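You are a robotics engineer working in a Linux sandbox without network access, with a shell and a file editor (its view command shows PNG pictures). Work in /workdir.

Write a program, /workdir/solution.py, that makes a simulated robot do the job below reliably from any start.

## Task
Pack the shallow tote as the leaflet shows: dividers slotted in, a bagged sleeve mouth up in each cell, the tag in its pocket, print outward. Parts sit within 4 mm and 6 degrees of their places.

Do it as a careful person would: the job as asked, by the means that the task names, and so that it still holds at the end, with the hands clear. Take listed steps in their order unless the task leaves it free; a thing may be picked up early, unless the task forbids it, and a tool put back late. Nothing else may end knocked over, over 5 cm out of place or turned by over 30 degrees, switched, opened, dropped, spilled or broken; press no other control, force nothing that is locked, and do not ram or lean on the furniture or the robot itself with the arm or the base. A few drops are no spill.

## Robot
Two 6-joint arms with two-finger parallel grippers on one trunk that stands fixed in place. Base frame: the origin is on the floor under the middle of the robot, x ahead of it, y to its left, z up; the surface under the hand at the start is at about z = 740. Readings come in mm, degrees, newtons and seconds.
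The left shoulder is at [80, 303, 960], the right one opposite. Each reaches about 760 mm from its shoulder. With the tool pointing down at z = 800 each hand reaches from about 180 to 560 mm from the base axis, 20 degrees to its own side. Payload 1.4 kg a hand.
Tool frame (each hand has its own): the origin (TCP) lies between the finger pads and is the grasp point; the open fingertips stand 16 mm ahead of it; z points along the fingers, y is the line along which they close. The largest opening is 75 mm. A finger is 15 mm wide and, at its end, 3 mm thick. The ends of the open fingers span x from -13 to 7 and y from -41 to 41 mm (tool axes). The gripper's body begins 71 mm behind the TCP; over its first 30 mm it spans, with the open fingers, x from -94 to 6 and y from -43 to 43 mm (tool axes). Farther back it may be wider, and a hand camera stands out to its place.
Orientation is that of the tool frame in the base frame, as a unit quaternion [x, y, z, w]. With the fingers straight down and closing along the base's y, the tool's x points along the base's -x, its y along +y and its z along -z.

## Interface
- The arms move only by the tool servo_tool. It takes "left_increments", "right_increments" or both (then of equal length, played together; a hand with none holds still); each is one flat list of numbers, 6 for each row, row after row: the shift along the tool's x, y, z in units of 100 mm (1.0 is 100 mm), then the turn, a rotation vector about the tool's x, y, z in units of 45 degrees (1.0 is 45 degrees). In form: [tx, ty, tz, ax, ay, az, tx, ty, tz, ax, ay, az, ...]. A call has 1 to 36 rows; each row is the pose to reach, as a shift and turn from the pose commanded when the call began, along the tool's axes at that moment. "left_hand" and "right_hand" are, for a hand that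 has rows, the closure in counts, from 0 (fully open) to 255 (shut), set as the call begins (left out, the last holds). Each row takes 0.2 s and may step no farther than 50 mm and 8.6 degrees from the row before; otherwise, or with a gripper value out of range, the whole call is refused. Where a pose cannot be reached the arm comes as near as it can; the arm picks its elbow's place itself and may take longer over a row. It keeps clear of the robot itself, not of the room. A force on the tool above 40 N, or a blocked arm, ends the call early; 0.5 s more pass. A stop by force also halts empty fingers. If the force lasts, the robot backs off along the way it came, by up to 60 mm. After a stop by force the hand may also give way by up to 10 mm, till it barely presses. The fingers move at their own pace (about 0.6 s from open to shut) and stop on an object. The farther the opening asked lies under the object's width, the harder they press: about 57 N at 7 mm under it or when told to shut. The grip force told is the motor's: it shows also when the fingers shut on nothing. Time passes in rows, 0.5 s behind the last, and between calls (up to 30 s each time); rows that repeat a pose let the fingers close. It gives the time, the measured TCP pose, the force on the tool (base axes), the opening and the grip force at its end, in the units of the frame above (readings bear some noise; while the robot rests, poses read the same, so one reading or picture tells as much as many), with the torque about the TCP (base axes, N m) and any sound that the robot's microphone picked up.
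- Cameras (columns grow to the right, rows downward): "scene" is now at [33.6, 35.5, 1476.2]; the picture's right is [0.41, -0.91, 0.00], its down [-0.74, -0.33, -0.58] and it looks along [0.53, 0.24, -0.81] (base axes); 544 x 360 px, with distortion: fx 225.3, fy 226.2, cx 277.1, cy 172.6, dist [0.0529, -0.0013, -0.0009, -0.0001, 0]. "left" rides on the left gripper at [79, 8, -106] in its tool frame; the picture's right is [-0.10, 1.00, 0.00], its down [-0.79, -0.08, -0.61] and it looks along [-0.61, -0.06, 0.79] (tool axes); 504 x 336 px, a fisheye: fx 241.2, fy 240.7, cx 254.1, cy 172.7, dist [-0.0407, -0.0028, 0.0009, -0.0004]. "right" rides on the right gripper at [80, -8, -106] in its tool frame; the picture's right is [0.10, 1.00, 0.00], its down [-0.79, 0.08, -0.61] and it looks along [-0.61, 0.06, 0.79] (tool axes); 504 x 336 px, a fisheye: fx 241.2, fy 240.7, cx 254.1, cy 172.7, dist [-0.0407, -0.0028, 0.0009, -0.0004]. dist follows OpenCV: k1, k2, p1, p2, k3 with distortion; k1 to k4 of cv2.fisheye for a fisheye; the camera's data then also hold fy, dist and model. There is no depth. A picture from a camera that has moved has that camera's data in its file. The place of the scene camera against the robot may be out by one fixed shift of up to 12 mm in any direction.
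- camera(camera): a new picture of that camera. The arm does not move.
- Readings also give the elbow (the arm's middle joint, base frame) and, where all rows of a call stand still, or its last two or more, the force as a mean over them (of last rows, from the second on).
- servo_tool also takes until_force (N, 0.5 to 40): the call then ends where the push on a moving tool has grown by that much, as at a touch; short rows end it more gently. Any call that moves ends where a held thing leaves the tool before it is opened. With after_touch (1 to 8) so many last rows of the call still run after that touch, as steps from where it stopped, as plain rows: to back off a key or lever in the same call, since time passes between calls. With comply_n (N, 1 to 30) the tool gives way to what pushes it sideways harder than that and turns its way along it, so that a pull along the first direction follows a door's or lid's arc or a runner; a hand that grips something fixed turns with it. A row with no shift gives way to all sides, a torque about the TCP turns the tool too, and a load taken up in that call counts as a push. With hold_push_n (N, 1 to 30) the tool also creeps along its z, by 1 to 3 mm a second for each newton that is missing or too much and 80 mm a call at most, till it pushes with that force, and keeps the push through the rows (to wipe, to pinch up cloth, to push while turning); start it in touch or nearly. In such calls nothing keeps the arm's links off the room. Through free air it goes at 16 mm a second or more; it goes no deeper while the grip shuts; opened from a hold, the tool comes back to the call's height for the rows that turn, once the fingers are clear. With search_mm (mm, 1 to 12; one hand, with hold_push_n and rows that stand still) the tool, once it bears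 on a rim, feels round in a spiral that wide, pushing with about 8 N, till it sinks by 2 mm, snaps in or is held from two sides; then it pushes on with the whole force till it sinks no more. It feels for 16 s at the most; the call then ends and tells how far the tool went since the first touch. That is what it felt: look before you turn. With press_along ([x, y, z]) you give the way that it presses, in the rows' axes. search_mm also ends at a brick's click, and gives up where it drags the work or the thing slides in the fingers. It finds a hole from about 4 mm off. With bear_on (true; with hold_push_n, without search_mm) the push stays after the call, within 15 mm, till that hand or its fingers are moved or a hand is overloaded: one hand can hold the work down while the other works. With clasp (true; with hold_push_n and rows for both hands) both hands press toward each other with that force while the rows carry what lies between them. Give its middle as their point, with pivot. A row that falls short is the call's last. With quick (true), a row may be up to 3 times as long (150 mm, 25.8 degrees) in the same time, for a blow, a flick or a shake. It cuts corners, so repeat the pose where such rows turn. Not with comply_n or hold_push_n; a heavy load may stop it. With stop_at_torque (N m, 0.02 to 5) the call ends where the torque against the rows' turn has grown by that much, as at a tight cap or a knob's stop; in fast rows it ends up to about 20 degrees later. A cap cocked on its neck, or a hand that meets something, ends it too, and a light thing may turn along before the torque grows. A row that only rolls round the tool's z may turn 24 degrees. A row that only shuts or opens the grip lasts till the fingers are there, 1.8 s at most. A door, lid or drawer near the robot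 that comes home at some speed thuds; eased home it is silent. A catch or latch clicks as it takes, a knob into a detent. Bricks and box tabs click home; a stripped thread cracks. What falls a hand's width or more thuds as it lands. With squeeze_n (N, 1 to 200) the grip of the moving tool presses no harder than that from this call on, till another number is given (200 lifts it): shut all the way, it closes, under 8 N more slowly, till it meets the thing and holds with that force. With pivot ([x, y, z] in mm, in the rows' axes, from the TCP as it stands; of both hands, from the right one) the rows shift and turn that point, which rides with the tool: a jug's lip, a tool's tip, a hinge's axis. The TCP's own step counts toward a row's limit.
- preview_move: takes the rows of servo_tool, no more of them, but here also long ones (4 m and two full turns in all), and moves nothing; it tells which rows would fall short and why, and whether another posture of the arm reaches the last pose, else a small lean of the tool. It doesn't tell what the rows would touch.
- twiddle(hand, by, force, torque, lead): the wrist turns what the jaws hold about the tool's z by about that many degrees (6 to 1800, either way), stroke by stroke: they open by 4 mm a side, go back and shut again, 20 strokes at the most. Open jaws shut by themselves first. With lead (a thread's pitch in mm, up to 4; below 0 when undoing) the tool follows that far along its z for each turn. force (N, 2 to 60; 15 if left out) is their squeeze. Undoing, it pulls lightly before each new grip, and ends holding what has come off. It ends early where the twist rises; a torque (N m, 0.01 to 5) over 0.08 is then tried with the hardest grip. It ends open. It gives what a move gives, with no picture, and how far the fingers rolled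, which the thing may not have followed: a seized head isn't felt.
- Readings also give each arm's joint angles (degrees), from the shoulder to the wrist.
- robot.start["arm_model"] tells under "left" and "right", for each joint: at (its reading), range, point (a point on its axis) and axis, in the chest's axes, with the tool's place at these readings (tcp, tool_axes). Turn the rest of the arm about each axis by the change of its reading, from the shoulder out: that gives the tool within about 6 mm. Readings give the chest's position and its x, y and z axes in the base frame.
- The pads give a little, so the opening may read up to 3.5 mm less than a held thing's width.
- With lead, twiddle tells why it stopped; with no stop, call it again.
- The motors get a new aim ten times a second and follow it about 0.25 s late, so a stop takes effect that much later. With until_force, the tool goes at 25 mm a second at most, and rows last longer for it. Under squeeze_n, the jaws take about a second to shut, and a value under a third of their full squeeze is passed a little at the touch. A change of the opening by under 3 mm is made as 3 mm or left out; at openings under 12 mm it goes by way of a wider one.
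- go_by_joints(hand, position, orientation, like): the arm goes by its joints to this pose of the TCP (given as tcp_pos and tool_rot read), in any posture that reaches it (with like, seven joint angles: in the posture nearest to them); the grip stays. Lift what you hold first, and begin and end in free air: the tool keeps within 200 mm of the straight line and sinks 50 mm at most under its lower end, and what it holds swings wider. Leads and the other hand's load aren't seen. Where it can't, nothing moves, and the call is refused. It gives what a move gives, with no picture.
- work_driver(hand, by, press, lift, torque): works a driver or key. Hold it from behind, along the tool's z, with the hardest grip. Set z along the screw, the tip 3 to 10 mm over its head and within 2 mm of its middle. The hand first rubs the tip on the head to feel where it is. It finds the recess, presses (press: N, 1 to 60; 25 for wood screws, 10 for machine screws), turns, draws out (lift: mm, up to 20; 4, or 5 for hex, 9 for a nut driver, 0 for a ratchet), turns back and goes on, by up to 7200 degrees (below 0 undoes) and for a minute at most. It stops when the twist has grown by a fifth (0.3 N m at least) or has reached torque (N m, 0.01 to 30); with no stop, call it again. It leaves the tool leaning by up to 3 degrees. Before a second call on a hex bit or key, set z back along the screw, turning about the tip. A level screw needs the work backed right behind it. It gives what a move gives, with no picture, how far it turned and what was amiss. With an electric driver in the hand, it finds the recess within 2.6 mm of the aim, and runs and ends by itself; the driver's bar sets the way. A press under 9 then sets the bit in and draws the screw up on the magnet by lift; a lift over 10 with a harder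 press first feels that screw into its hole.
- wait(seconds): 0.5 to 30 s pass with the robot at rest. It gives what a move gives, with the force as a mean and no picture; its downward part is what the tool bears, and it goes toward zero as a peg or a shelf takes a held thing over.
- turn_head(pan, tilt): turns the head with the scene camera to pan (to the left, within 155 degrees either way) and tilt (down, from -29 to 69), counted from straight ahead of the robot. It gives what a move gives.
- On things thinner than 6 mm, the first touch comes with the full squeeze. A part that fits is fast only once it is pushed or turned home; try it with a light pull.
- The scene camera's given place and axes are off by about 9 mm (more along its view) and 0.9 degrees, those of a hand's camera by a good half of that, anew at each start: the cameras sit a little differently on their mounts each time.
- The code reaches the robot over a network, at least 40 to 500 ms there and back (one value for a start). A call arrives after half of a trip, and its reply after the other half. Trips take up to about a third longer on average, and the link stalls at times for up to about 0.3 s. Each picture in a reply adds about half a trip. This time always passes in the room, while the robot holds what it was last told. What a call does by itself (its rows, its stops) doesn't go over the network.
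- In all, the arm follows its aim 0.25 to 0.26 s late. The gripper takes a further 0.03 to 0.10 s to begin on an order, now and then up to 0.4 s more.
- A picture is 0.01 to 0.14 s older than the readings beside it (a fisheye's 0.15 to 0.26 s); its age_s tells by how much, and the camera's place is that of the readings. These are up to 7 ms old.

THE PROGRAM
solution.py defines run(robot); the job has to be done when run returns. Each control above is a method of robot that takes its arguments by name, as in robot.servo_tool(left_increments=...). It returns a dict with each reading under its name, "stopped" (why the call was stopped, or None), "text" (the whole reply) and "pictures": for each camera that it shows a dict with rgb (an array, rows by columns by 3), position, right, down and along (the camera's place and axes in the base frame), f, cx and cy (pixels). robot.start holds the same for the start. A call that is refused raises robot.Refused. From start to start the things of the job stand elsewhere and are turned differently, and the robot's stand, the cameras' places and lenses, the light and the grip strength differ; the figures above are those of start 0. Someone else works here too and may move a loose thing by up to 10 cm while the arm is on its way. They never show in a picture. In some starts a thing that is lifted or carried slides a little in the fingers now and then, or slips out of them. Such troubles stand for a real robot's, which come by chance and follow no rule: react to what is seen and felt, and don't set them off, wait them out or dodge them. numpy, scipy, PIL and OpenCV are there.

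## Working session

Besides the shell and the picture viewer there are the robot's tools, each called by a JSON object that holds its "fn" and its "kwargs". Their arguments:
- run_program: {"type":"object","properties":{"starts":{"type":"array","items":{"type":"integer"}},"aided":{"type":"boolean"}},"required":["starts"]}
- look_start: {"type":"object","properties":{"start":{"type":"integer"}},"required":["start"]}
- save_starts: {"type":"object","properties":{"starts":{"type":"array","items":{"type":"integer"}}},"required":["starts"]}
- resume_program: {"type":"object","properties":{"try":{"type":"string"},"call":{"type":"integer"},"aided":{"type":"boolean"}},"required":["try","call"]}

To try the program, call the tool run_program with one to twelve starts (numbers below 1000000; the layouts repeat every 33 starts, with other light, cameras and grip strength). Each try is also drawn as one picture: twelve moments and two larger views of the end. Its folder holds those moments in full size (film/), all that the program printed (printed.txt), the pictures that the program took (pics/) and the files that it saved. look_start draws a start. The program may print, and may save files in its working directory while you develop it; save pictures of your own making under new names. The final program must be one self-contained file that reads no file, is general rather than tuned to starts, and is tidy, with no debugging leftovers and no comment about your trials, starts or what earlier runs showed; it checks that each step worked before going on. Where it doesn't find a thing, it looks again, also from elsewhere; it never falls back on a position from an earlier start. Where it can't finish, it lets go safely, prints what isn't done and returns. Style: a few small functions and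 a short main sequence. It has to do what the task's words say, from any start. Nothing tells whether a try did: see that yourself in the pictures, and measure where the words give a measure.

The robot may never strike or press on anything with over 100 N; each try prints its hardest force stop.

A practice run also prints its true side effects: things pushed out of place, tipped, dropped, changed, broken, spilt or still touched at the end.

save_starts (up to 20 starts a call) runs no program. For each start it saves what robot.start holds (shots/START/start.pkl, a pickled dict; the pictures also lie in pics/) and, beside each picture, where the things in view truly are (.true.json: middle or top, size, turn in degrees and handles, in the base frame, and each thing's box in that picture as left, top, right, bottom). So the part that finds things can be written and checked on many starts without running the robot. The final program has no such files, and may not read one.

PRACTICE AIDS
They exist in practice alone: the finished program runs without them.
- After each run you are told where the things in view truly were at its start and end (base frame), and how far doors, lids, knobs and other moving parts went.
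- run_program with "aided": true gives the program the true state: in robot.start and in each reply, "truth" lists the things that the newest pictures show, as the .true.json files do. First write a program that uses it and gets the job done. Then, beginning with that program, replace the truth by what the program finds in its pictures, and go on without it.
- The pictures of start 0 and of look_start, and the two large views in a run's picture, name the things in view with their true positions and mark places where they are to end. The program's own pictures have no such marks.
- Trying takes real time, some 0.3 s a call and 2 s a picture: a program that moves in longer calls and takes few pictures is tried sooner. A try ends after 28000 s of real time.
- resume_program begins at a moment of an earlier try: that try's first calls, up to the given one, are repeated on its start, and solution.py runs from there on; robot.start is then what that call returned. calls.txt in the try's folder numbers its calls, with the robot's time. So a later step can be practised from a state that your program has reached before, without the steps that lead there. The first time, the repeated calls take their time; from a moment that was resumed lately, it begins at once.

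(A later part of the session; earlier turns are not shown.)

```bash
cd /workdir; cat src/a_geo.py; cat src/g_survey.py
```

```text
"""Packs the shallow tote: the long divider, three cross dividers, a sleeve in each cell, and the tag.

Edge models of the things are fitted to the pictures, and a Kalman filter learns from the fits both where the things
are and how far the arms and cameras are off. The tote is dragged where a seat is out of reach. Each part is watched
as it goes in and looked at once it is let go; after a setback the table is looked over afresh.
"""
import copy
from collections import namedtuple
from contextlib import suppress
from functools import partial

import cv2
import numpy as np
from scipy.sparse import coo_matrix
from scipy.sparse.csgraph import dijkstra
from scipy.spatial import cKDTree
from scipy.spatial.transform import Rotation

# Lengths are in mm and angles in degrees. Poses are 4 x 4 matrices, or arrays of them.
TABLE = 740.
HANDS = ('right', 'left')
OTHER = {'right': 'left', 'left': 'right'}
SIDE = {'right': -1., 'left': 1.}
X, Y, Z = 0, 1, 2


# ---------------------------------------------------------------- geometry

def shift(x=0., y=0., z=0.):
    offset = np.stack(np.broadcast_arrays(x, y, z), -1)
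    pose = np.tile(np.eye(4), offset.shape[:-1] + (1, 1))
    pose[..., :3, 3] = offset
    return pose


def turn(axis, angle):
    angle = np.radians(angle)
    i, j = (axis + 1) % 3, (axis + 2) % 3
    pose = np.tile(np.eye(4), np.shape(angle) + (1, 1))
    pose[..., i, i] = pose[..., j, j] = np.cos(angle)
    pose[..., j, i], pose[..., i, j] = np.sin(angle), -np.sin(angle)
    return pose


def on_table(place):
    """Pose of a thing that stands at (x, y, yaw)."""
    place = np.asarray(place, float)
    return shift(place[..., 0], place[..., 1], TABLE) @ turn(Z, place[..., 2])


def downward(yaw=0., lean=0.):
    """A tool that points down and leans toward the heading yaw, its camera trailing."""
    return turn(Z, yaw) @ turn(Y, 180. - np.asarray(lean, float))


def twist(vector):
    """Pose from a shift and a rotation vector."""
    vector = np.asarray(vector, float)
    pose = shift(vector[..., X], vector[..., Y], vector[..., Z])
    pose[..., :3, :3] = Rotation.from_rotvec(np.radians(vector[..., 3:])).as_matrix()
    return pose


def untwist(pose):
    rotation = Rotation.from_matrix(pose[..., :3, :3]).as_rotvec(degrees=True)
    return np.concatenate([pose[..., :3, 3], rotation], -1)


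def apply(pose, points):
    return np.asarray(points, float) @ np.swapaxes(pose[..., :3, :3], -1, -2) + (
        pose[..., None, :3, 3] if pose.ndim > 2 else pose[:3, 3])


def angle_of(x, y):
    return np.degrees(np.arctan2(y, x))


def wrap(angle):
    return (angle + 180.) % 360. - 180.


def grid(*axes):
    return np.stack(np.meshgrid(*axes, indexing='ij'), -1).reshape(-1, len(axes)).astype(float)


def slope(function, at, step=.01):
    """Value and Jacobian of a function that maps rows to rows."""
    values = function(at + step * np.eye(len(at) + 1, len(at), -1))
    return values[0], (values[1:] - values[0]).T / step


def unit(vectors):
    return vectors / (norm(vectors, axis=-1, keepdims=True) + 1e-9)


inv, norm = np.linalg.inv, np.linalg.norm


# ---------------------------------------------------------------- arm kinematics

UPPER_ARM, FOREARM, FOREARM_BEND, WRIST = 264., 252.2, 13.76, 74.
WRIST_TO_TCP, HAND_CAMERA = np.array([44., 0., 166.3]), np.array([79., 0., -106.])
JOINT_LOW = np.array([-110., -88., 2., -88., -88., -118.])
JOINT_HIGH = np.array([110., 118., 175., 88., 88., 118.])
DECK_LOW, DECK_HIGH = np.array([-90., -440., 800.]), np.array([160., 440., 870.])
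GRIPPER_CORNERS = np.array([[-94., 69., -63.], [-94., -69., -63.], [7., 64., -60.], [7., -64., -60.], [86., 0., -116.]])
CORNER_RADII = np.array([0., 0., 0., 0., 20.])


def arm_base(hand):
    return np.array([60., 300. * SIDE[hand], 960.])


def nearer_hand(point):
    return 'left' if point[Y] > 0. else 'right'


def arm_frames(hand, joints):
    """Poses of the shoulder, the elbow, the two wrist joints and the tool."""
    swing, raised, bent, pitch, side, roll = np.moveaxis(joints, -1, 0)
    shoulder = shift(*arm_base(hand)) @ turn(Z, swing) @ shift(20.) @ turn(Y, raised)
    elbow = shoulder @ shift(z=UPPER_ARM) @ turn(Y, bent - FOREARM_BEND)
    wrist = elbow @ shift(z=FOREARM) @ turn(Y, pitch + FOREARM_BEND)
    flange = wrist @ shift(z=WRIST) @ turn(X, -side) @ turn(Z, -roll)
    return shoulder, elbow, wrist, flange, flange @ shift(*WRIST_TO_TCP)


def forward(hand, joints):
    return arm_frames(hand, joints)[-1]


def inverse(hand, tool):
    """Joint angles for a tool pose, and the room left to the nearest limit (in about mm)."""
    flange = tool[..., :3, 3] - tool[..., :3, :3] @ WRIST_TO_TCP - arm_base(hand)
    swing = angle_of(flange[..., X], flange[..., Y])
    axes = turn(Z, -swing) @ tool
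    pitch = angle_of(-axes[..., Z, Z], -axes[..., X, Z])
    side = np.degrees(np.arcsin(np.clip(axes[..., Y, Z], -1, 1)))
    roll = angle_of(axes[..., Y, Y], -axes[..., Y, X])
    out = norm(flange[..., :2], axis=-1) - 20. + WRIST * np.sin(np.radians(pitch))
    up = flange[..., Z] + WRIST * np.cos(np.radians(pitch))
    span = np.hypot(out, up)
    bend = np.arccos(np.clip((span ** 2 - UPPER_ARM ** 2 - FOREARM ** 2) / (2 * UPPER_ARM * FOREARM), -1, 1))
    raised = angle_of(up, out) - angle_of(UPPER_ARM + FOREARM * np.cos(bend), FOREARM * np.sin(bend))
    bent = np.degrees(bend) + FOREARM_BEND
    joints = np.stack([swing, raised, bent, 180. + pitch - raised - bent, side, roll], -1)
    limits = 2.5 * np.minimum(joints - JOINT_LOW, JOINT_HIGH - joints).min(-1)
    return joints, np.minimum(np.minimum(UPPER_ARM + FOREARM - span, out - 150.), limits)


def room(hand, tool):
    """The room to the arm's limits, and between its gripper and the deck that the arms stand on."""
    deck = (abs(apply(tool, GRIPPER_CORNERS)) - DECK_HIGH).max(-1) - CORNER_RADII
    return np.minimum(inverse(hand, tool)[1], deck.min(-1))


def gravity_torques(hand, joints):
    """Relative load of the arm's weight on each joint."""
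    def height(angles):
        _, elbow, wrist, _, tool = arm_frames(hand, angles)
        return 1.5 * elbow[..., Z, 3] + 1.2 * wrist[..., Z, 3] + (tool @ shift(-44., 0., -110.))[..., Z, 3]
    return -slope(height, joints)[1] * np.degrees(.001)


# ---------------------------------------------------------------- looking round

HEAD_POSES = ((8., 56.), (24., 52.), (-10., 52.))
FARTHEST_PICK = 680.
LEAST_MATCH = .22


def calibrate(bench):
    """Finds how each hand's camera sits, from the fingers in its picture."""
    for hand, arm in bench.arms.items():
        bench.belief.observe(Shot(hand, bench.robot.start['pictures'][hand]), hand, finger_model(arm.opening))


def look_across(bench, hand, pose, keep_clear_of=(), angles=(30., 40., 50.), distances=(300., 360., 420., 480.)):
    """Takes a hand's camera to where it sees a frame's origin from near by and about along its y. Tells if it could."""
    heading, angle, distance = grid(np.arange(0., 360., 10.), angles, distances).T
    sight = downward(heading, angle)[:, :3, Z]
    eyes = pose[:3, 3] - distance[:, None] * sight
    tools = shift(*eyes.T) @ downward(heading, angle - 18.) @ shift(*-bench.belief.mount[hand][:3, 3])
    others = np.array([bench.arms[OTHER[hand]].tool, *keep_clear_of])
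    usable = (room(hand, tools) > 15.) & (norm(eyes[:, :2], axis=1) > 200.) & (eyes[:, X] > 100.)
    usable &= arms_gap(hand, tools[:, None], others).min(1) > 30.
    for index in np.argsort(-(abs(sight @ pose[:3, Y]) + .2) / distance):
        if usable[index] and arms_gap(hand, route(hand, bench.arms[hand].tool, tools[index]), others[0]).min() > 25.:
            bench.travel(hand, tools[index])
            return True
    return False


def look_down_on(bench, point):
    """A picture of a point in the tote, taken from above by the nearer hand."""
    hand = nearer_hand(point)
    bench.travel(OTHER[hand], rest_pose(OTHER[hand]))
    if not look_across(bench, hand, shift(*point) @ turn(X, 90.), (), (10., 20., 30., 40.), (235., 270., 320., 400.)):
        raise Trouble('the tote is too far off to look into')
    shot = bench.look(hand)
    bench.find('tote', [shot])
    return shot


def best_guess(bench, shot, name, model, guesses, sigma=(12., 12., 3.)):
    """Takes the guess at a thing's place from which the most of its outline is found. Tells if it held."""
    def trial(guess):
        belief = copy.deepcopy(bench.belief)
        belief.reset(name, guess, sigma)
        return belief

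    def found(guess):
        fit = trial(guess).fit(shot, name, model)
        return fit.found * fit.even_share

    best = trial(max(guesses, key=found)) if len(guesses) else None
    if best and best.observe(shot, name, model._replace(least_share=.8 * model.least_share), 1.):
        bench.belief.mean, bench.belief.cov = best.mean, best.cov
        return True
    return False


def find_tote(bench, shot):
    """Finds the tote afresh. Of its two turns, the one nearer to its last is taken."""
    guesses = tote_guesses(shot, bench.belief.camera(shot))
    flips = [180. * (abs(wrap(guess[2] - bench.belief['tote'][2])) > 90.) for guess in guesses]
    return best_guess(bench, shot, 'tote', TOTE_MODEL, [guess + [0., 0., flip] for guess, flip in zip(guesses, flips)])


def find_stand(bench, shot):
    """Finds the stand by the yellow divider or, once that is out, round its last place."""
    search = partial(best_guess, bench, shot, 'stand', stand_model(bench.in_stand))
    if any(part is LONG for part in bench.in_stand):
        return search(stand_guesses(shot, bench.belief.camera(shot)))
    steps, last = np.arange(-105., 106., 30.), bench.belief['stand']
    return search([last]) or search(last + grid(steps, steps, [-10., 0., 10.])) or not bench.in_stand


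def find_pocket(bench, overview):
    """Turns the tote's frame so that the pocket is toward -y, looking along the long walls until that is plain."""
    evidence = pocket_evidence(overview, bench.belief.relative(overview, 'tote')[0])
    views = [(hand, bench.tote @ shift(0., y, 25.) @ turn(Z, 90.)) for hand in HANDS for y in (-140., 140.)]
    for hand, wall in sorted(views, key=lambda view: norm(view[1][:3, 3] - arm_base(view[0]))):
        if look_across(bench, hand, wall):
            shot = bench.look(hand)
            if bench.see(shot, 'tote'):
                evidence += pocket_evidence(shot, bench.belief.relative(shot, 'tote')[0])
                if abs(evidence) > 4.5:
                    break
    if abs(evidence) < 1.:
        raise Trouble("the tote's pocket was not seen")
    if evidence < 0:
        bench.belief.mean[bench.belief.index['tote']] += [0., 0., 180.]


def open_table(bench, shot):
    """The clear part of a picture, less the tote and the stand."""
    stand = apply(bench.belief.pose('stand'), box_points([*-STAND_HALF - 5., 0.], [*STAND_HALF + 5., 48.]))
    tote = apply(bench.tote, box_points([*-TOTE_HALF, 0.], [*TOTE_HALF, RIM]))
    return shot.without([apply(inv(bench.belief.camera(shot)), points) for points in (stand, tote)])


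def outline(half, count=2):
    """Points round a level rectangle."""
    steps = np.linspace(-1., 1., count)
    return np.vstack([grid(steps, [-1., 1.], [0.]), grid([-1., 1.], steps, [0.])]) * [*half, 0.]


def find_bounds(bench, shot):
    """Finds the corners of the free part of the table."""
    edge = partial(table_edge, shot, bench.belief.camera(shot))
    tote = apply(bench.tote, outline(TOTE_HALF))
    things = np.vstack([tote, apply(bench.belief.pose('stand'), outline(STAND_HALF))])
    low, high = things.min(0), things.max(0)
    front = edge(X, -1., low[X], (-350., 450.), low[X])
    back = max(*tote[:, X], leaflet_front(shot, bench.belief.camera(shot), open_table(bench, shot), bench.belief['tote']) - 25.)
    depth = front + 30., front + 400.
    right, left = edge(Y, -1., low[Y] - 60., depth, low[Y] - 450.), edge(Y, 1., high[Y] + 60., depth, high[Y] + 450.)
    bench.bounds = np.array([[front, right], [back, left]])


def known_sleeve(bench, spot):
    return next((pose for pose in bench.known if norm(spot[:2] - middle_of(pose)[:2]) < 25.), None)


def find_sleeves(bench, shot):
    """Lists the likeliest spots of the sleeves on the table. One that seems just out of reach is sought at its edge."""
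    def likelihood(spot):
        near_known = any(norm(spot[:2] - pose[:2, 3]) < 130. for pose in bench.loose + [bench.part])
        return spot[2] * (1. + 2. * near_known) / (1. + sum(norm(spot[:2] - missed) < 25. for missed in bench.missed))

    def standing(spot):
        pose = known_sleeve(bench, spot)
        pose = upright_sleeve(spot) if pose is None else pose
        reach = pose[:2, 3] - arm_base(nearer_hand(spot))[:2]
        return shift(*unit(reach) * min(FARTHEST_PICK - norm(reach), 0.)) @ pose

    (front, right), (_, left) = bench.bounds
    spots = [spot for spot in sleeve_spots(shot, bench.belief.camera(shot), open_table(bench, shot), bench.belief['tote'])
             if spot[X] > front and right + 10. < spot[Y] < left - 10.
             and norm(spot[:2] - arm_base(nearer_hand(spot))[:2]) < FARTHEST_PICK + 50.]
    off_table = bench.tracked is SLEEVE and (bench.holder is not None or bench.stray is not None)
    count = sum(step.part is SLEEVE for step in bench.todo) - off_table
    bench.loose = [standing(spot) for spot in sorted(spots, key=likelihood, reverse=True)[:count]]


def inspect(bench, sleeve):
    """Looks at a loose sleeve from several sides, to learn whether it is there and how it rests.

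    A sleeve that is upside down also shows most lines of an upright one, so upright has to win by a margin.
    """
    bench.loose = [pose for pose in bench.loose if pose is not sleeve]
    spot, views = middle_of(sleeve), []
    hand, poses = nearer_hand(spot), resting_poses(spot)
    bench.travel(OTHER[hand], rest_pose(OTHER[hand]))
    for heading in (0., 60., 120.):
        if look_across(bench, hand, shift(*spot) @ turn(Z, heading), (), (25., 35., 45.), (225., 270., 320.)):
            shot = bench.look(hand)
            views.append([bench.match(shot, pose) for pose in poses])
    if not views:
        return bench.loose.append(sleeve)
    scores = np.mean([[score for score, _ in view] for view in views], 0)
    best = (scores + .01 * poses[:, :3, Z] @ sleeve[:3, Z] - .03 * poses[:, Z, Z]).argmax()
    if scores[best] < LEAST_MATCH:
        return bench.missed.append(spot[:2])
    bench.loose.append(np.median([view[best][1] for view in views], 0))
    bench.known.append(bench.loose[-1])


def find_stray(bench):
    """Looks whether the part that has gone from a hand stands in the tote."""
    part, lost = bench.tracked, bench.part
    if gap_to(bench.tote, TOTE_HALF, lost[None, :3, 3])[0] < 60.:
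        shot = look_down_on(bench, np.r_[lost[:2, 3], TABLE + SLEEVE_HEIGHT])
        seats = [step.seat @ shift(y=y) for step in bench.todo if step.part is part for y in (0., -12., 12.)]
        bench.track(part, 'tote', np.eye(4), [1.] * 6)
        if best_guess(bench, shot, 'part', part.models[0], untwist(np.array(seats)), [6., 6., 2., 2., 2., .5]):
            bench.stray = inv(bench.tote) @ bench.part


def survey(bench):
    """Finds the things on the table with the head's camera, turning it if they are not found."""
    bench.rest()
    for pan, tilt in HEAD_POSES:
        bench.robot.turn_head(pan=pan, tilt=tilt)
        shot = bench.look('scene')
        if find_tote(bench, shot) and find_stand(bench, shot):
            if bench.bounds is None:
                bench.sleeves_hand = 'left' if bench.belief['stand'][Y] < bench.belief['tote'][Y] else 'right'
                find_pocket(bench, shot)
                find_bounds(bench, shot)
            return find_sleeves(bench, shot)
    raise Trouble('the tote and the stand were not both found')
```

```bash
cd /workdir; grep -n "" runs/032_start127/log.txt | sed -n '/set_down step 11/,+0p' | head; awk 'NR>=1' runs/032_start127/log.txt | grep -n "step 11" | head -20; grep -B45 -m1 "!! set_down" runs/032_start127/log.txt | cut -c1-170; cat dev/log.py
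```

```text
633:[381 t795] == set_down step 11
624:[373 t766] == take_sleeve step 11
633:[381 t795] == set_down step 11
637:[383 t803] == recover step 11
638:[383 t803] == survey step 11
642:[387 t815] == survey step 11
645:[389 t817] == plan_drag step 11
647:[389 t817] == recover step 11
648:[389 t817] == survey step 11
651:[391 t820] == survey step 11
654:[393 t823] == plan_drag step 11
656:[393 t823] == recover step 11
657:[393 t823] == survey step 11
660:[395 t826] == survey step 11
663:[397 t828] == plan_drag step 11
665:[397 t828] == recover step 11
666:[397 t828] == survey step 11
669:[399 t831] == survey step 11
672:[401 t833] == plan_drag step 11
674:[401 t833] == recover step 11
675:[401 t833] == survey step 11
[85 t167] f97 s part FAIL 0 0.00/0.00 [0 0 0 0 0 0] m0.0 seat [0.4 -0.9 0.8 -0.1 -0.1 -0.1] err [-2 -1 1] tilt 0/0
[85 t167] f98 s part FAIL 0 0.00/0.00 [0 0 0 0 0 0] m0.0 seat [0.4 -0.9 0.8 -0.1 -0.1 -0.1] err [-2 -1 1] tilt 0/0
[85 t167] f99 r part ok 20 0.95/0.95 [0 0.1 0.1 0 0 0] m0.3 seat [0.3 -0.9 0.9 -0.1 -0.1 -0.1] err [-2 -1 1] tilt 0/0
[86 t171] grip right 14.0 14.1
[87 t173] mv r 7 [458 -80 833] miss [-1.7 -0.9 -3.2] [0.2 0.1 0] room 60 w 14.1 c
[87 t173] == check_seated step 2
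[89 t173] f100 r tote ok 134 1.00/1.00 [0.2 0.1 0.7 -0.1 0 0.1] m0.7 [503 -18 77.9]
[89 t173] f101 r tote ok 78 0.76/0.76 [-0.3 -0.3 0 0.1 0 0] m1.8 [503.2 -18 78]
[89 t173] f102 l tote ok 99 0.97/0.96 [-0.4 0.2 0.1 0 0.1 0] m0.7 [503.2 -18.1 78]
[89 t173] f103 l tote ok 78 0.83/0.79 [0.2 -0.1 -0.2 0 0 0] m0.7 [503.3 -18.2 77.9]
[89 t173] f104 l part ok 101 0.80/0.28 [-0.3 -0.3 1.7 0.9 -0.1 -0.1] m1.3 seat [-2.9 -1.4 0.8 1.4 -0.1 0] err [-5 -1 1] tilt 0/1
[89 t173] f105 r part ok 108 0.92/0.92 [-0.3 0.6 0.6 0 0.1 -0.1] m0.4 seat [-3.2 -0.8 1.5 1.3 0 -0.1] err [-6 0 1] tilt 0/1
[89 t173] == survey step 3
[90 t182] mv r 28 [135 -580 990] miss [0.6 -0.3 -1.4] [-0.2 -0.2 0] room 48 w 14.1 
[91 t188] mv l 25 [135 580 990] miss [3.4 0.2 -1] [0.5 -0.1 0.3] room 40 w 75.1 
[93 t190] f106 s tote ok 175 0.98/0.97 [-1.8 -2.5 0.1 0 0 -0.1] m0.3 [503.3 -18.1 78]
[93 t190] f107 s stand ok 258 0.72/0.67 [-1.1 1 0.4 -0.1 0 0.2] m0.3 [425 -327.1 349.2]
[93 t190] == plan_drag step 3
[93 t190] == take_sleeve step 3
[94 t193] grip left 70.0 69.9
[95 t198] mv l 19 [328 162 832] miss [-2.4 1 -1.1] [0.4 0.7 -0.3] room 49 w 69.9 
[96 t198] f108 l part ok 110 0.65/0.60 [-4.8 -4.2 -0.5 0.1 0 0] m0.8 at [322.2 160.6 769.7] err [-7 -2 0] tilt 0/0
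[97 t201] mv l 5 [322 161 794] miss [-1.6 -0.5 0.4] [0.1 0.1 0.4] room 68 w 69.9 
[98 t201] f109 l part ok 125 0.73/0.68 [-0.2 -0.9 0.6 0.1 0.1 0] m1.0 at [322 160 770.1] err [-7 -3 0] tilt 0/0
[99 t204] mv l 3 [322 160 772] miss [0.9 -0.4 -0.2] [0 0.1 -0.1] room 67 w 69.9 
[100 t206] grip left 0.0 47.0
[100 t206] == set_down step 3
[101 t210] mv l 13 [286 148 801] miss [-1.2 3.3 -2.4] [-0.2 0 -0.1] room 29 w 47.0 
[102 t212] mv l 4 [286 148 768] miss [0.2 1.7 2.9] [-0.3 0 -0.1] room 28 w 47.0 c
[103 t214] grip left 58.0 57.7
[104 t216] mv l 6 [286 149 816] miss [1.9 -0.5 0.9] [0.4 -0.2 0] room 29 w 57.7 c
[104 t216] == plan_drag step 3
[104 t216] == take_sleeve step 3
[105 t219] grip left 70.0 69.9
[106 t223] mv l 15 [338 58 832] miss [0.9 0 2.2] [0 -0.2 -0.2] room 66 w 69.9 
[107 t223] f110 l tote ok 72 0.97/0.94 [-2.2 1.2 0.3 0 0.1 -0.2] m1.3 [503 -18 78]
[107 t223] f111 l tote ok 37 0.66/0.48 [0 0 -0.1 0 0 0] m0.2 [503 -18 78]
[107 t223] f112 l part ok 109 0.64/0.54 [-4.2 -6.5 0.5 0 -0.1 0] m1.0 at [330.7 56.3 770.4] err [-8 -4 0] tilt 0/0
[108 t226] mv l 6 [331 56 794] miss [0.2 -0.3 -0.2] [0 0.3 0.3] room 89 w 69.9 
[109 t226] f113 l part ok 127 0.74/0.68 [-0.3 -0.9 0.8 0 -0.1 -0.1] m1.1 at [330.5 56.4 770.9] err [-8 -4 1] tilt 0/0
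[110 t229] mv l 3 [330 56 773] miss [0.4 -0.4 0.2] [-0.1 0 0.3] room 90 w 69.9 
[111 t231] grip left 0.0 47.0
[111 t231] == set_down step 3
[112 t234] REPLY servo_tool stopped in row 10 (left hand): the held thing left the tool; the commanded pose is now the measured one | clock: 234.3 left_tcp_pos: [45 {}
[112 t234] mv l 18 [465 432 801] miss [-17.9 -208.8 71.3] [0 -0.3 30.9] room 40 w 0.0 
[112 t234] !! set_down what the left hand held has slipped out
import pickle as _pk, time as _tm, sys as _sys
np.set_printoptions(precision=2, suppress=True, linewidth=220, formatter=dict(float=lambda v: '%g' % (round(v, 2) + 0.)))
_logf = open('log.txt', 'w')
_N = dict(shot=0, fit=0, calls=0, t0=_tm.time(), clock=0.)
def log(*a):
    print('[%d t%.0f]' % (_N['calls'], _N['clock']), *a, file=_logf, flush=True)
class _Proxy:
    def __init__(s, robot): s._r = robot; s.start = robot.start; s.Refused = robot.Refused; s.truth = robot.start.get('truth')
    def __getattr__(s, name):
        f = getattr(s._r, name)
        def call(**k):
            _N['calls'] += 1
            r = f(**k)
            _N['clock'] = r.get('clock', _N['clock'])
            if name == 'camera':
                _N['shot'] += 1; _N['last'] = r.get('truth')
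                r['pictures'][k['camera']]['n'] = _N['calls']
                _pk.dump((k['camera'], r['pictures'][k['camera']], r.get('truth')), open('shot%03d.pkl' % _N['calls'], 'wb'))
            elif r.get('stopped') or 'hear' in r.get('text', '').lower() or 'sound' in r.get('text', '').lower():
                log('REPLY', name, r.get('stopped'), '|', r['text'][:30].replace('\n', ' '), {k: v for k, v in r.items() if 'sound' in k or 'hear' in k})
            return r
        return call
_fit_edges = fit_edges
def fit_edges(shot, model, pose, prior):
    fit = _fit_edges(shot, model, pose, prior)
    _N.setdefault('fits', []).append((fit, pose, prior, model))
    return fit
_observe = Belief.observe
def _obs(self, shot, name, model, *a, **k):
    _N['fits'] = []; cov = self.cov
    ok = _observe(self, shot, name, model, *a, **k)
    fs = _N['fits']; wide = len(fs) > 1 and (not ok or fs[1][0].found > 1.15 * fs[0][0].found + 4 or fs[0][0].share < model.least_share or fs[0][0].surprise > 3.8)
    fit, pose, prior, model = fs[int(wide)]
    n = shot.picture.get('n', 0); _N['fit'] += 1
    extra = self[name].round(1) if name in ('tote', 'stand') else ''
    b = _N.get('bench')
    if name == 'part' and b:
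        rel = inv(self.pose('tote')) @ self.pose('part'); part, seat = min([s for s in STEPS if s.part is b.tracked], key=lambda s: norm((s.seat - rel)[:2, 3]))
        seats = seat @ turn(Z, part.turns); e = untwist(inv(seats) @ rel); e = e[abs(e[:, 5]).argmin()]
        extra = 'seat %s' % e.round(1) if norm(e[:2]) < 40 else 'at %s' % self.pose('part')[:3, 3].round(1)
    tr = _N.get('last') or []
    if name == 'part' and b and tr:
        P = self.pose('part') @ shift(z=-b.tracked.size[Z] / 2); c = P[:3, 3]
        t = min(tr, key=lambda t: norm(t['centre'] - c) + 1e3 * (b.tracked.name.split()[0] not in t['name']))
        to = [q for q in tr if 'blue tote' in q['name']]
        d = c - t['centre']
        if to and not isinstance(extra, str): pass
        if to and extra.startswith('seat'):
            d = d - ((self.pose('tote') @ shift(0, -4, 30))[:3, 3] - to[0]['centre']); d = P[:3, :3].T @ d
        extra += ' err %s tilt %s/%.0f' % (d.round(0), t['tilt'], np.degrees(np.arccos(min(1, P[2, 2]))))
    log('f%d' % _N['fit'], shot.camera[0], name, ('ok' if ok else 'FAIL') + (' W(%d)' % fs[0][0].found if wide else ''), fit.found, '%.2f/%.2f' % (fit.share, fit.even_share), fit.offset.round(1), 'm%.1f' % np.sqrt(fit.offset @ inv(prior) @ fit.offset), extra)
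    final = pose @ twist(fit.offset)
    _pk.dump(dict(n=n, name=name, ok=ok, pose=pose, prior=prior, fit=tuple(fit), edges=model.edges(inv(final)[:3, 3]), clear=np.packbits(shot.clear > .5), camera=self.camera(shot),
                  joints=dict(self.joints), mean=self.mean.copy(), feature=model.feature.__name__, tote=self.pose('tote'), done=len(b.placed) if b else 0, held=bool(b and b.holder)), open('fit%03d.pkl' % _N['fit'], 'wb'))
    return ok
Belief.observe = _obs
_binit = Bench.__init__
def _bi(self, robot):
    _binit(self, robot); _N['bench'] = self
Bench.__init__ = _bi
def _traced(name):
    f = globals()[name]
    def g(*a, **k):
        log('==', name, 'step', len(_N['bench'].placed))
        try: return f(*a, **k)
        except Trouble as t:
            log('!!', name, t)
            if not getattr(t, 'told', 0): t.told = 1; print('t%.0f' % _N['clock'], 'step', len(_N['bench'].placed), name, t)
            raise
    globals()[name] = g
for _n in 'take_flat insert_flat slot_in slide_into_pocket take_sleeve set_in_cell drag_tote recover set_down plan_drag find_stray survey check_seated check_sleeves'.split():
    if _n in globals(): _traced(_n)
_match = Bench.match
def _mt(self, shot, sleeve):
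    r = _match(self, shot, sleeve); _N.setdefault('m', []).append((shot, r, self.belief.camera(shot), _N.get('last'))); return r
Bench.match = _mt
_inspect = inspect
def inspect(bench, sleeve):
    _N['m'] = []; log('== inspect', middle_of(sleeve).round()); n = len(bench.loose)
    _inspect(bench, sleeve)
    S = np.array([m[1][0] for m in _N['m']]).reshape(-1, 38)
    tr = [t for m in _N['m'][::38] for t in m[3] or [] if 'sleeve' in t['name']]
    t = min(tr, key=lambda t: norm(t['centre'] - middle_of(sleeve))) if tr else dict(tilt=None, centre=None)
    for m in _N['m'][::38]:
        _N.setdefault('views', []).append(dict(picture=m[0].picture, cam=m[0].camera, clear=np.packbits(m[0].clear > .5), camera=m[2], pose=bench.loose[-1] if len(bench.loose) == n else sleeve, truth=m[3], tote=bench.tote))
    _pk.dump(_N.get('views', []), open('views.pkl', 'wb'))
    P = bench.loose[-1] if len(bench.loose) == n else None
    if len(S):
        a = S.mean(0); k = a[2:].argmax()
        msg = ('inspect', len(S), 'views: up %.2f inv %.2f lying %.2f (rev %.2f)' % (a[0], a[1], a[2 + k], a[2 + (k + 18) % 36]), '->', None if P is None else (middle_of(P).round(), round(np.degrees(np.arccos(P[2, 2])))), 'truth', t['centre'], t['tilt'])
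    else: msg = ('inspect: no views',)
    log(*msg); print('t%.0f' % _N['clock'], *msg)
_follow = Arm.follow
def _fol(self, poses, learn=.5):
    try:
        _follow(self, poses, learn)
    finally:
        e = self.tool[:3, 3] - poses[-1][:3, 3]
        log('mv', self.hand[0], len(poses), poses[-1][:3, 3].round(0), 'miss', e.round(1), untwist(inv(poses[-1]) @ self.tool)[3:].round(1), 'room %.0f' % room(self.hand, np.array(poses)).min(), 'w', self.opening, '' if np.any(learn) else 'c')
Arm.follow = _fol
_grip = Arm.set_opening
def _gr(self, *a, **k):
    r = _grip(self, *a, **k); log('grip', self.hand, float(a[0]), self.opening); return r
Arm.set_opening = _gr
def _score(robot):
    if robot.truth is None: return
    tr = robot.camera(camera='scene')['truth']; g = lambda n: [t for t in tr if n in t['name']]
    to = g('blue tote')
    if not to: return
    T = on_table([*to[0]['centre'][:2], to[0]['yaw']]) @ shift(0, 4.); out = []
    for part, seat in STEPS:
        c = (T @ seat @ shift(z=-part.size[Z] / 2)); ts = g(part.name)
        t = min(ts, key=lambda t: norm(t['centre'] - c[:3, 3])) if ts else None
        out.append('%.1f%s' % (norm(t['centre'] - c[:3, 3]), '/%d' % t['tilt'] if t['tilt'] else '') if t else '?')
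    print('errors', ' '.join(out))
_pe = pocket_evidence
def pocket_evidence(shot, pose):
    e = _pe(shot, pose); log('pocket', shot.camera, round(float(e), 1)); return e
if 'run' in globals():
    _run = run
    def run(robot):
        try:
            _p = _Proxy(robot); _run(_p); _score(_p)
        finally:
            print('calls', _N['calls'], 'shots', _N['shot'], 'clock', _N['clock'], 'real %.0f' % (_tm.time() - _N['t0']))
```

```bash
cd /workdir; ls runs/032_start127 | grep -v pkl | head; sed -n '378,386p' runs/032_start127/calls.txt | cut -c1-400; sed -n '615,636p' runs/032_start127/log.txt | cut -c1-200; cat runs/032_start127/printed.txt; grep -l "robot's body" runs/*/log.txt runs/*/printed.txt; cat src/b_models.py | sed -n 1,90p
```

```text
calls.txt
film
film.png
log.txt
pics
printed.txt
solution.py
378 788.3 s camera
379 791.0 s servo_tool
380 792.9 s servo_tool
381 794.8 s servo_tool
382 801.8 s servo_tool
383 803.3 s servo_tool
384 811.5 s servo_tool
385 813.6 s servo_tool
386 815.0 s turn_head
[369 t761] mv l 4 [461 -14 779] miss [-0.4 0.6 -0.1] [-0.3 0.1 -0.1] room 33 w 47.0 
[370 t761] f322 l tote ok 38 1.00/1.00 [-0.1 0.2 -0.4 0 0 0] m0.4 [404.7 -18.9 55.2]
[370 t761] f323 l tote ok 38 1.00/1.00 [-0.1 -0.1 0.1 0 0 0] m0.4 [404.7 -18.9 55.2]
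[371 t763] grip left 58.0 57.7
[372 t766] mv l 7 [461 -14 834] miss [2 -1.8 4.1] [0.4 0.2 0.1] room 24 w 57.7 c
[372 t766] == check_seated step 10
[373 t766] f324 l tote ok 65 1.00/1.00 [-0.5 0.4 -0.2 0.1 0 -0.1] m0.5 [404.8 -19 55.1]
[373 t766] f325 l tote ok 45 0.80/0.80 [-0.1 0 0.2 0 0 0] m0.4 [404.7 -19 55.2]
[373 t766] f326 l part ok 118 0.73/0.64 [0 -0.8 -0.2 0 0 0] m0.4 seat [-0.1 -0.8 -0.1 0 0 0] err [-1 -1 0] tilt 0/0
[373 t766] == take_sleeve step 11
[374 t769] grip right 70.0 69.9
[375 t777] mv l 32 [135 580 990] miss [0.3 -0.8 -4.7] [0.4 0.5 0] room 11 w 57.7 
[377 t788] mv r 43 [365 197 832] miss [2.4 -0.4 1.1] [-0.1 -0.5 0.1] room 51 w 69.9 
[378 t788] f327 r tote ok 59 0.94/0.87 [0.5 1.5 -0.7 0.3 -0.3 -0.2] m1.6 [404.8 -19.1 55.1]
[378 t788] f328 r tote FAIL 11 0.25/0.16 [-0.2 0 0.1 0 0 0] m0.4 [404.8 -19.1 55.1]
[379 t791] mv r 5 [367 196 794] miss [0.8 2 1.6] [0 -0.4 0.2] room 62 w 69.9 
[380 t793] mv r 3 [367 197 772] miss [-0.6 -0.9 0.8] [-0.1 0.2 -0.1] room 62 w 69.9 
[381 t795] grip right 0.0 47.0
[381 t795] == set_down step 11
[382 t802] mv r 27 [314 155 800] miss [-3.7 -2.6 -8.1] [-1 -0.6 0] room 10 w 47.0 
[383 t803] mv r 4 [314 155 767] miss [-2.4 -3 7.1] [-1 -0.6 -0.4] room 18 w 47.0 c
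[383 t803] !! set_down the right arm stopped: row 3 (row 3: the arm would meet the robot's body; short by 4.0 mm and 0.0 degrees)
t234 step 3 set_down what the left hand held has slipped out
Setback: what the left hand held has slipped out.
t261 inspect 3 views: up 0.48 inv 0.57 lying 0.28 (rev 0.23) -> (array([370, 200, 755]), 180) truth [377.0, 203.0, 755.0] 180
t406 step 5 set_in_cell what the left hand held has slipped out
Setback: what the left hand held has slipped out.
t433 inspect 3 views: up 0.45 inv 0.35 lying 0.26 (rev 0.24) -> (array([514, 310, 755]), 0) truth [518.0, 316.0, 755.0] 0
t482 step 5 check_seated the sleeve is not in the middle of its seat
Setback: the sleeve is not in the middle of its seat.
t650 step 8 check_seated the sleeve is not in the middle of its seat
Setback: the sleeve is not in the middle of its seat.
t803 step 11 set_down the right arm stopped: row 3 (row 3: the arm would meet the robot's body; short by 4.0 mm and 0.0 degrees)
Setback: the right arm stopped: row 3 (row 3: the arm would meet the robot's body; short by 4.0 mm and 0.0 degrees).
t817 step 11 plan_drag the tote cannot be brought within reach
Setback: the tote cannot be brought within reach.
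t823 step 11 plan_drag the tote cannot be brought within reach
Setback: the tote cannot be brought within reach.
t828 step 11 plan_drag the tote cannot be brought within reach
Setback: the tote cannot be brought within reach.
t833 step 11 plan_drag the tote cannot be brought within reach
Setback: the tote cannot be brought within reach.
t838 step 11 plan_drag the tote cannot be brought within reach
Setback: the tote cannot be brought within reach.
t844 step 11 plan_drag the tote cannot be brought within reach
Setback: the tote cannot be brought within reach.
t849 step 11 plan_drag the tote cannot be brought within reach
Setback: the tote cannot be brought within reach.
Stopped: there were too many setbacks in one step.
Not in place: sleeve, tag
errors 0.8 0.8 0.1 0.9 2.1 2.5 0.3 1.7 0.4 0.4 0.1 69.4 318.7
calls 418 shots 163 clock 865.9 real 632
runs/029_start16/log.txt
runs/032_start127/log.txt
runs/029_start16/printed.txt
runs/032_start127/printed.txt


# ---------------------------------------------------------------- the things of the job
# The tote's frame is on the table under its middle, with the pocket toward -y.
# A flat part's frame is in the middle of its top edge, x along it, and a tag's print faces -y.
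# A sleeve's frame is in the middle of its mouth.

TOTE_HALF, TOTE_INSIDE, TOTE_WALL = np.array([150., 100.]), np.array([138., 88.]), np.array([147.5, 97.])
RIM, FLOOR, FOOT = 60., 4., 5.
STAND_HALF, STAND_TOP = np.array([152.5, 95.]), 8.
SLEEVE_RADIUS, SLEEVE_HEIGHT = 24., 30.


def blueness(rgb):
    return rgb[..., 2] - rgb[..., 0]


def is_blue(rgb):
    return 100. * (blueness(rgb) > .5 * (rgb[..., 2] + 10.))


def solid_blue(rgb):
    """The blue parts of a picture, with the lettering on them filled in."""
    return cv2.morphologyEx(is_blue(rgb), cv2.MORPH_CLOSE, np.ones((11, 11), np.uint8))


def yellowness(rgb):
    return np.minimum(rgb[..., 0], rgb[..., 1]) - rgb[..., 2]


def greenness(rgb):
    return np.maximum(2. * (rgb[..., 1] - np.maximum(rgb[..., 0], rgb[..., 2])), -8.)


def whiteness(rgb):
    return rgb[..., 0] - .4 * rgb[..., 2]


def brightness(rgb):
    return (rgb[..., 0] + rgb[..., 1]) / 2.


def sheen(rgb):
    return 2.2 * brightness(rgb)


def not_black(rgb):
    return np.minimum(rgb.max(-1), 130.)


# edges(eye) gives rows of point, direction, and the side on which the feature is higher.
Model = namedtuple('Model', 'edges feature rough_feature least_share', defaults=[.5])


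def segment(start, end, high_side, spacing=5.):
    start, end = np.array(start, float), np.array(end, float)
    count = max(5, int(norm(end - start) / spacing))
    points = start + (end - start) * (np.arange(count)[:, None] + .5) / count
    return np.hstack([points, np.tile(np.r_[unit(end - start), high_side], (count, 1))])


def rectangle(half, z, spacing=5.):
    """The four sides of a level rectangle, in the order +x, -x, +y, -y."""
    x, y = half
    return ([segment([s * x, -y, z], [s * x, y, z], [-s, 0, 0], spacing) for s in (1, -1)]
            + [segment([-x, s * y, z], [x, s * y, z], [0, -s, 0], spacing) for s in (1, -1)])


def placed(pose, edges):
    return np.hstack([apply(pose, edges[:, :3]), edges[:, 3:6] @ pose[:3, :3].T, edges[:, 6:] @ pose[:3, :3].T])


def inverted(edges):
    return edges * np.repeat([1., 1., -1.], 3)


def box_outline(eye, middle, half, spacing=3.):
    edges = []
    for along in (X, Y, Z):
        i, j = (along + 1) % 3, (along + 2) % 3
        for si, sj in grid((-1, 1), (-1, 1)):
            if (si * (eye[i] - middle[i]) > half[i]) != (sj * (eye[j] - middle[j]) > half[j]):
                corner = np.zeros(3)
                corner[[i, j]] = si * half[i], sj * half[j]
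                reach = np.eye(3)[along] * half[along]
                edges.append(segment(middle + corner - reach, middle + corner + reach, -unit(corner), spacing))
    return np.vstack(edges)


def tote_edges(eye):
```

```bash
cd /workdir; sed -n 150,240p src/b_models.py; grep -B14 -A6 -m1 "robot's body" runs/029_start16/log.txt | cut -c1-200; ls dev
```

```text
def strip_edges(eye):
    """The green strip on the face of the tag that is turned to the eye, unless it is seen edge on."""
    strip = placed(shift(0., 1.5 * np.sign(eye[Y]), -7.5) @ turn(X, 90.), np.vstack(rectangle([37., 7.5], 0., 3.)))
    return strip if abs(unit(eye)[Y]) > .25 else strip[:0]


SLEEVE_MODEL = Model(sleeve_edges, sheen, sheen, .33)
TAG_TOP_MODEL = Model(lambda eye: np.vstack(rectangle([37., 1.5], 0., 2.)), whiteness, whiteness, .6)


def finger_model(opening):
    front = np.array([[6.9, 2.43, 14.], [6.9, 5.3, -2.], [6.9, 7.49, -14.], [6.9, 14.18, -30.], [6.9, 24.54, -55.]])
    back = np.array([[-4.73, 0., 13.], [-12.22, 0., 5.], [-19.92, 0., -5.], [-29.33, 0., -20.], [-42.48, 0., -40.]])
    one = np.vstack([segment(line[i], line[i + 1], [0, side, 0]) for line, side in ((front, 1), (back, -1)) for i in range(4)]
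                    + [segment([5.15, .9, 16.], [5.15, 2.1, 16.], [0, 0, 1])])
    one[:, Y] += opening / 2
    return Model(lambda eye: np.vstack([one, one * np.tile([1, -1, 1], 3)]), not_black, not_black, .3)


def box_points(low, high):
    return grid(*np.linspace(low, high, 5).T)


def gripper_hulls(opening):
    """Point sets in the tool's frame whose hulls cover the gripper in a picture."""
    tip = np.array([[7, 0, 16], [7, 3, 16], [-5, 3, 14], [-5, 0, 14], [7, 0, -14], [7, 8, -14], [-26, 0, -14], [-26, 8, -14]])
    root = np.vstack([tip[4:], [[7, 0, -70], [7, 30, -60], [-65, 0, -70], [-65, 30, -70]]])
    fingers = [(part + [0, opening / 2, 0]) * [1, s, 1] for part in (tip, root) for s in (1, -1)]
    return fingers + [box_points([-94, -45, -110], [7, 45, -70])]


def grasps(offsets, height, leans, flips=(0., 180.)):
    """Tool poses in a part's frame."""
    flip, offset, lean = grid(flips, offsets, leans).T
    return turn(Z, flip) @ shift(-offset, 0., height) @ downward(0., lean)


# turns: how a part may be turned in its seat; clip: where it stands in the stand.
Part = namedtuple('Part', 'name size models grasps turns clip')
LEANS = (0., 9., 17., 25.)
LONG = Part('long divider', np.array([274., 4., 40.]), [flat_model([274., 4., 40.], yellowness)],
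            grasps([35.], -4., LEANS), (0., 180.), shift(2.5, 72., 48.))
CROSSES = [Part('cross divider', np.array([174., 4., 40.]), [flat_model([174., 4., 40.], whiteness)],
                grasps([32., 50.], -4., LEANS), (0., 180.), shift(52.5, y, 48.)) for y in (24., -24., -72.)]
TAG = Part('tag', np.array([74., 3., 70.]), [TAG_TOP_MODEL, Model(strip_edges, greenness, greenness)],
           grasps([0.], 1., LEANS), (0.,), shift(-112.5, -35., 78.) @ turn(Z, -90.))
SLEEVE = Part('sleeve', np.array([2 * SLEEVE_RADIUS, 2 * SLEEVE_RADIUS, SLEEVE_HEIGHT]), [SLEEVE_MODEL],
              grasps([0.], 2., (-17., *LEANS), [0.]), grid([0., 180.], [-30., -15., 0., 15., 30.]).sum(1), None)


def side_grasps(*leans):
    """Grasps across a sleeve: a lean of 0 comes from beyond its mouth, one of 180 from beyond its foot."""
    height = np.clip(28. * np.cos(np.radians(leans)), -17., 17.) - SLEEVE_HEIGHT / 2
    return shift(-6. * np.sign(leans), 0., height) @ downward(0., leans)


TABLE_GRASPS = np.vstack([SLEEVE.grasps, side_grasps(35., 44., 51.)])
FALLEN_GRASPS = side_grasps(-129., -110., -90., -65., -39., -20., 20., 35., 51., 70., 90., 115., 141.)

Step = namedtuple('Step', 'part seat')
STEPS = ([Step(LONG, shift(z=FLOOR + 40.))]
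         + [Step(cross, shift(x, 0., FLOOR + 40.) @ turn(Z, 90.)) for cross, x in zip(CROSSES, (0., -69., 69.))]
         + [Step(SLEEVE, shift(x, y, FLOOR + SLEEVE_HEIGHT)) for y in (44.5, -44.5) for x in (-104., -34.5, 34.5, 104.)]
         + [Step(TAG, shift(0., -102.2, 80.))])


def upright_sleeve(spot):
    return shift(*spot[:2], TABLE + SLEEVE_HEIGHT)


def tipped_sleeve(spot, heading, tilt):
    """The pose of a sleeve that rests on the table with its mouth tipped toward a heading."""
    height = SLEEVE_RADIUS * np.sin(np.radians(tilt)) + SLEEVE_HEIGHT / 2 * abs(np.cos(np.radians(tilt)))
    return shift(*spot[:2], TABLE + height) @ turn(Z, heading) @ turn(Y, tilt) @ shift(z=SLEEVE_HEIGHT / 2)


def resting_poses(spot):
    """A sleeve upright, upside down, and on its side toward all headings."""
    return tipped_sleeve(spot, *np.vstack([grid([0.], [0., 180.]), grid(np.arange(0., 360., 10.), [90.])]).T)


def middle_of(sleeve):
    return apply(sleeve, [0., 0., -SLEEVE_HEIGHT / 2])


def is_upright(sleeve):
    return sleeve[..., Z, Z] > .97
[8 t21] f8 l tote ok 80 0.67/0.62 [-0.2 0.2 0.1 0.2 0.1 0.1] m1.1 [539.6 -39.5 353.6]
[8 t21] pocket left 2.5
[8 t21] == take_sleeve step 0
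[9 t23] grip right 70.0 69.9
[10 t28] mv l 24 [135 580 990] miss [0.7 0 -1.5] [-0.2 -0.2 0] room 48 w 75.0 
[11 t32] mv r 14 [407 173 832] miss [1.2 -1.5 -2.9] [0.4 0.2 -0.1] room 96 w 69.9 
[12 t32] f9 r part ok 113 0.65/0.47 [-4.4 11.2 -1.4 -0.2 -0.3 0.3] m1.6 at [400.1 178.2 769.7] err [-2 3 0] tilt 0/0
[13 t34] mv r 5 [397 173 794] miss [0.4 0.1 -0.5] [-0.1 -0.2 0] room 106 w 69.9 
[14 t34] f10 r part ok 97 0.56/0.45 [0.6 1.4 -0.2 -0.1 -0.2 0.2] m1.0 at [399.1 178.6 769.6] err [-3 4 0] tilt 0/1
[15 t36] mv r 3 [396 173 772] miss [-0.3 0.3 -0.2] [0 -0.1 0.1] room 114 w 69.9 
[16 t38] grip right 0.0 46.9
[16 t38] == set_down step 0
[17 t45] mv r 26 [318 43 799] miss [-4.7 -3.6 -6.1] [-0.5 -1.5 -0.3] room 10 w 46.9 
[18 t46] mv r 4 [318 43 766] miss [-2.1 -3.9 2.5] [-0.8 -0.7 -1] room 33 w 46.9 c
[18 t46] !! set_down the right arm stopped: row 4 (row 4: the arm would meet the robot's body; short by 8.0 mm and 0.0 degrees)
[18 t46] == recover step 0
[18 t46] == survey step 0
[20 t57] mv r 41 [135 -580 990] miss [-3.2 1.4 -10.3] [-2.1 0.8 0.4] room 17 w 46.9 
[22 t58] f11 s tote ok 153 0.96/0.95 [1 2 -0.3 0 0 -0.2] m0.3 [539.9 -41.6 353.4]
[22 t58] f12 s stand ok 548 0.83/0.65 [0.4 -5.4 0.5 -0.1 0 0] m0.5 [465.6 -341.1 11.2]
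backs.pkl
base0.py
base1.py
build.py
data.py
ed.py
endcheck.py
endsheet.py
fit0.py
fits.py
hist.py
kin.py
layouts.pkl
log.py
mont.py
probe.py
rel2.py
release.py
restdata.py
score.py
simplan.py
sleeveset.py
sol.py
solution_v5.py
solution_v6.py
src_v5
src_v6
t_fit.py
t_foot.py
t_pocket.py
t_pocket2.py
t_pocket3.py
t_sleeve.py
t_survey.py
t_tag.py
t_tote.py
tip.py
truth.py
viz.py
```

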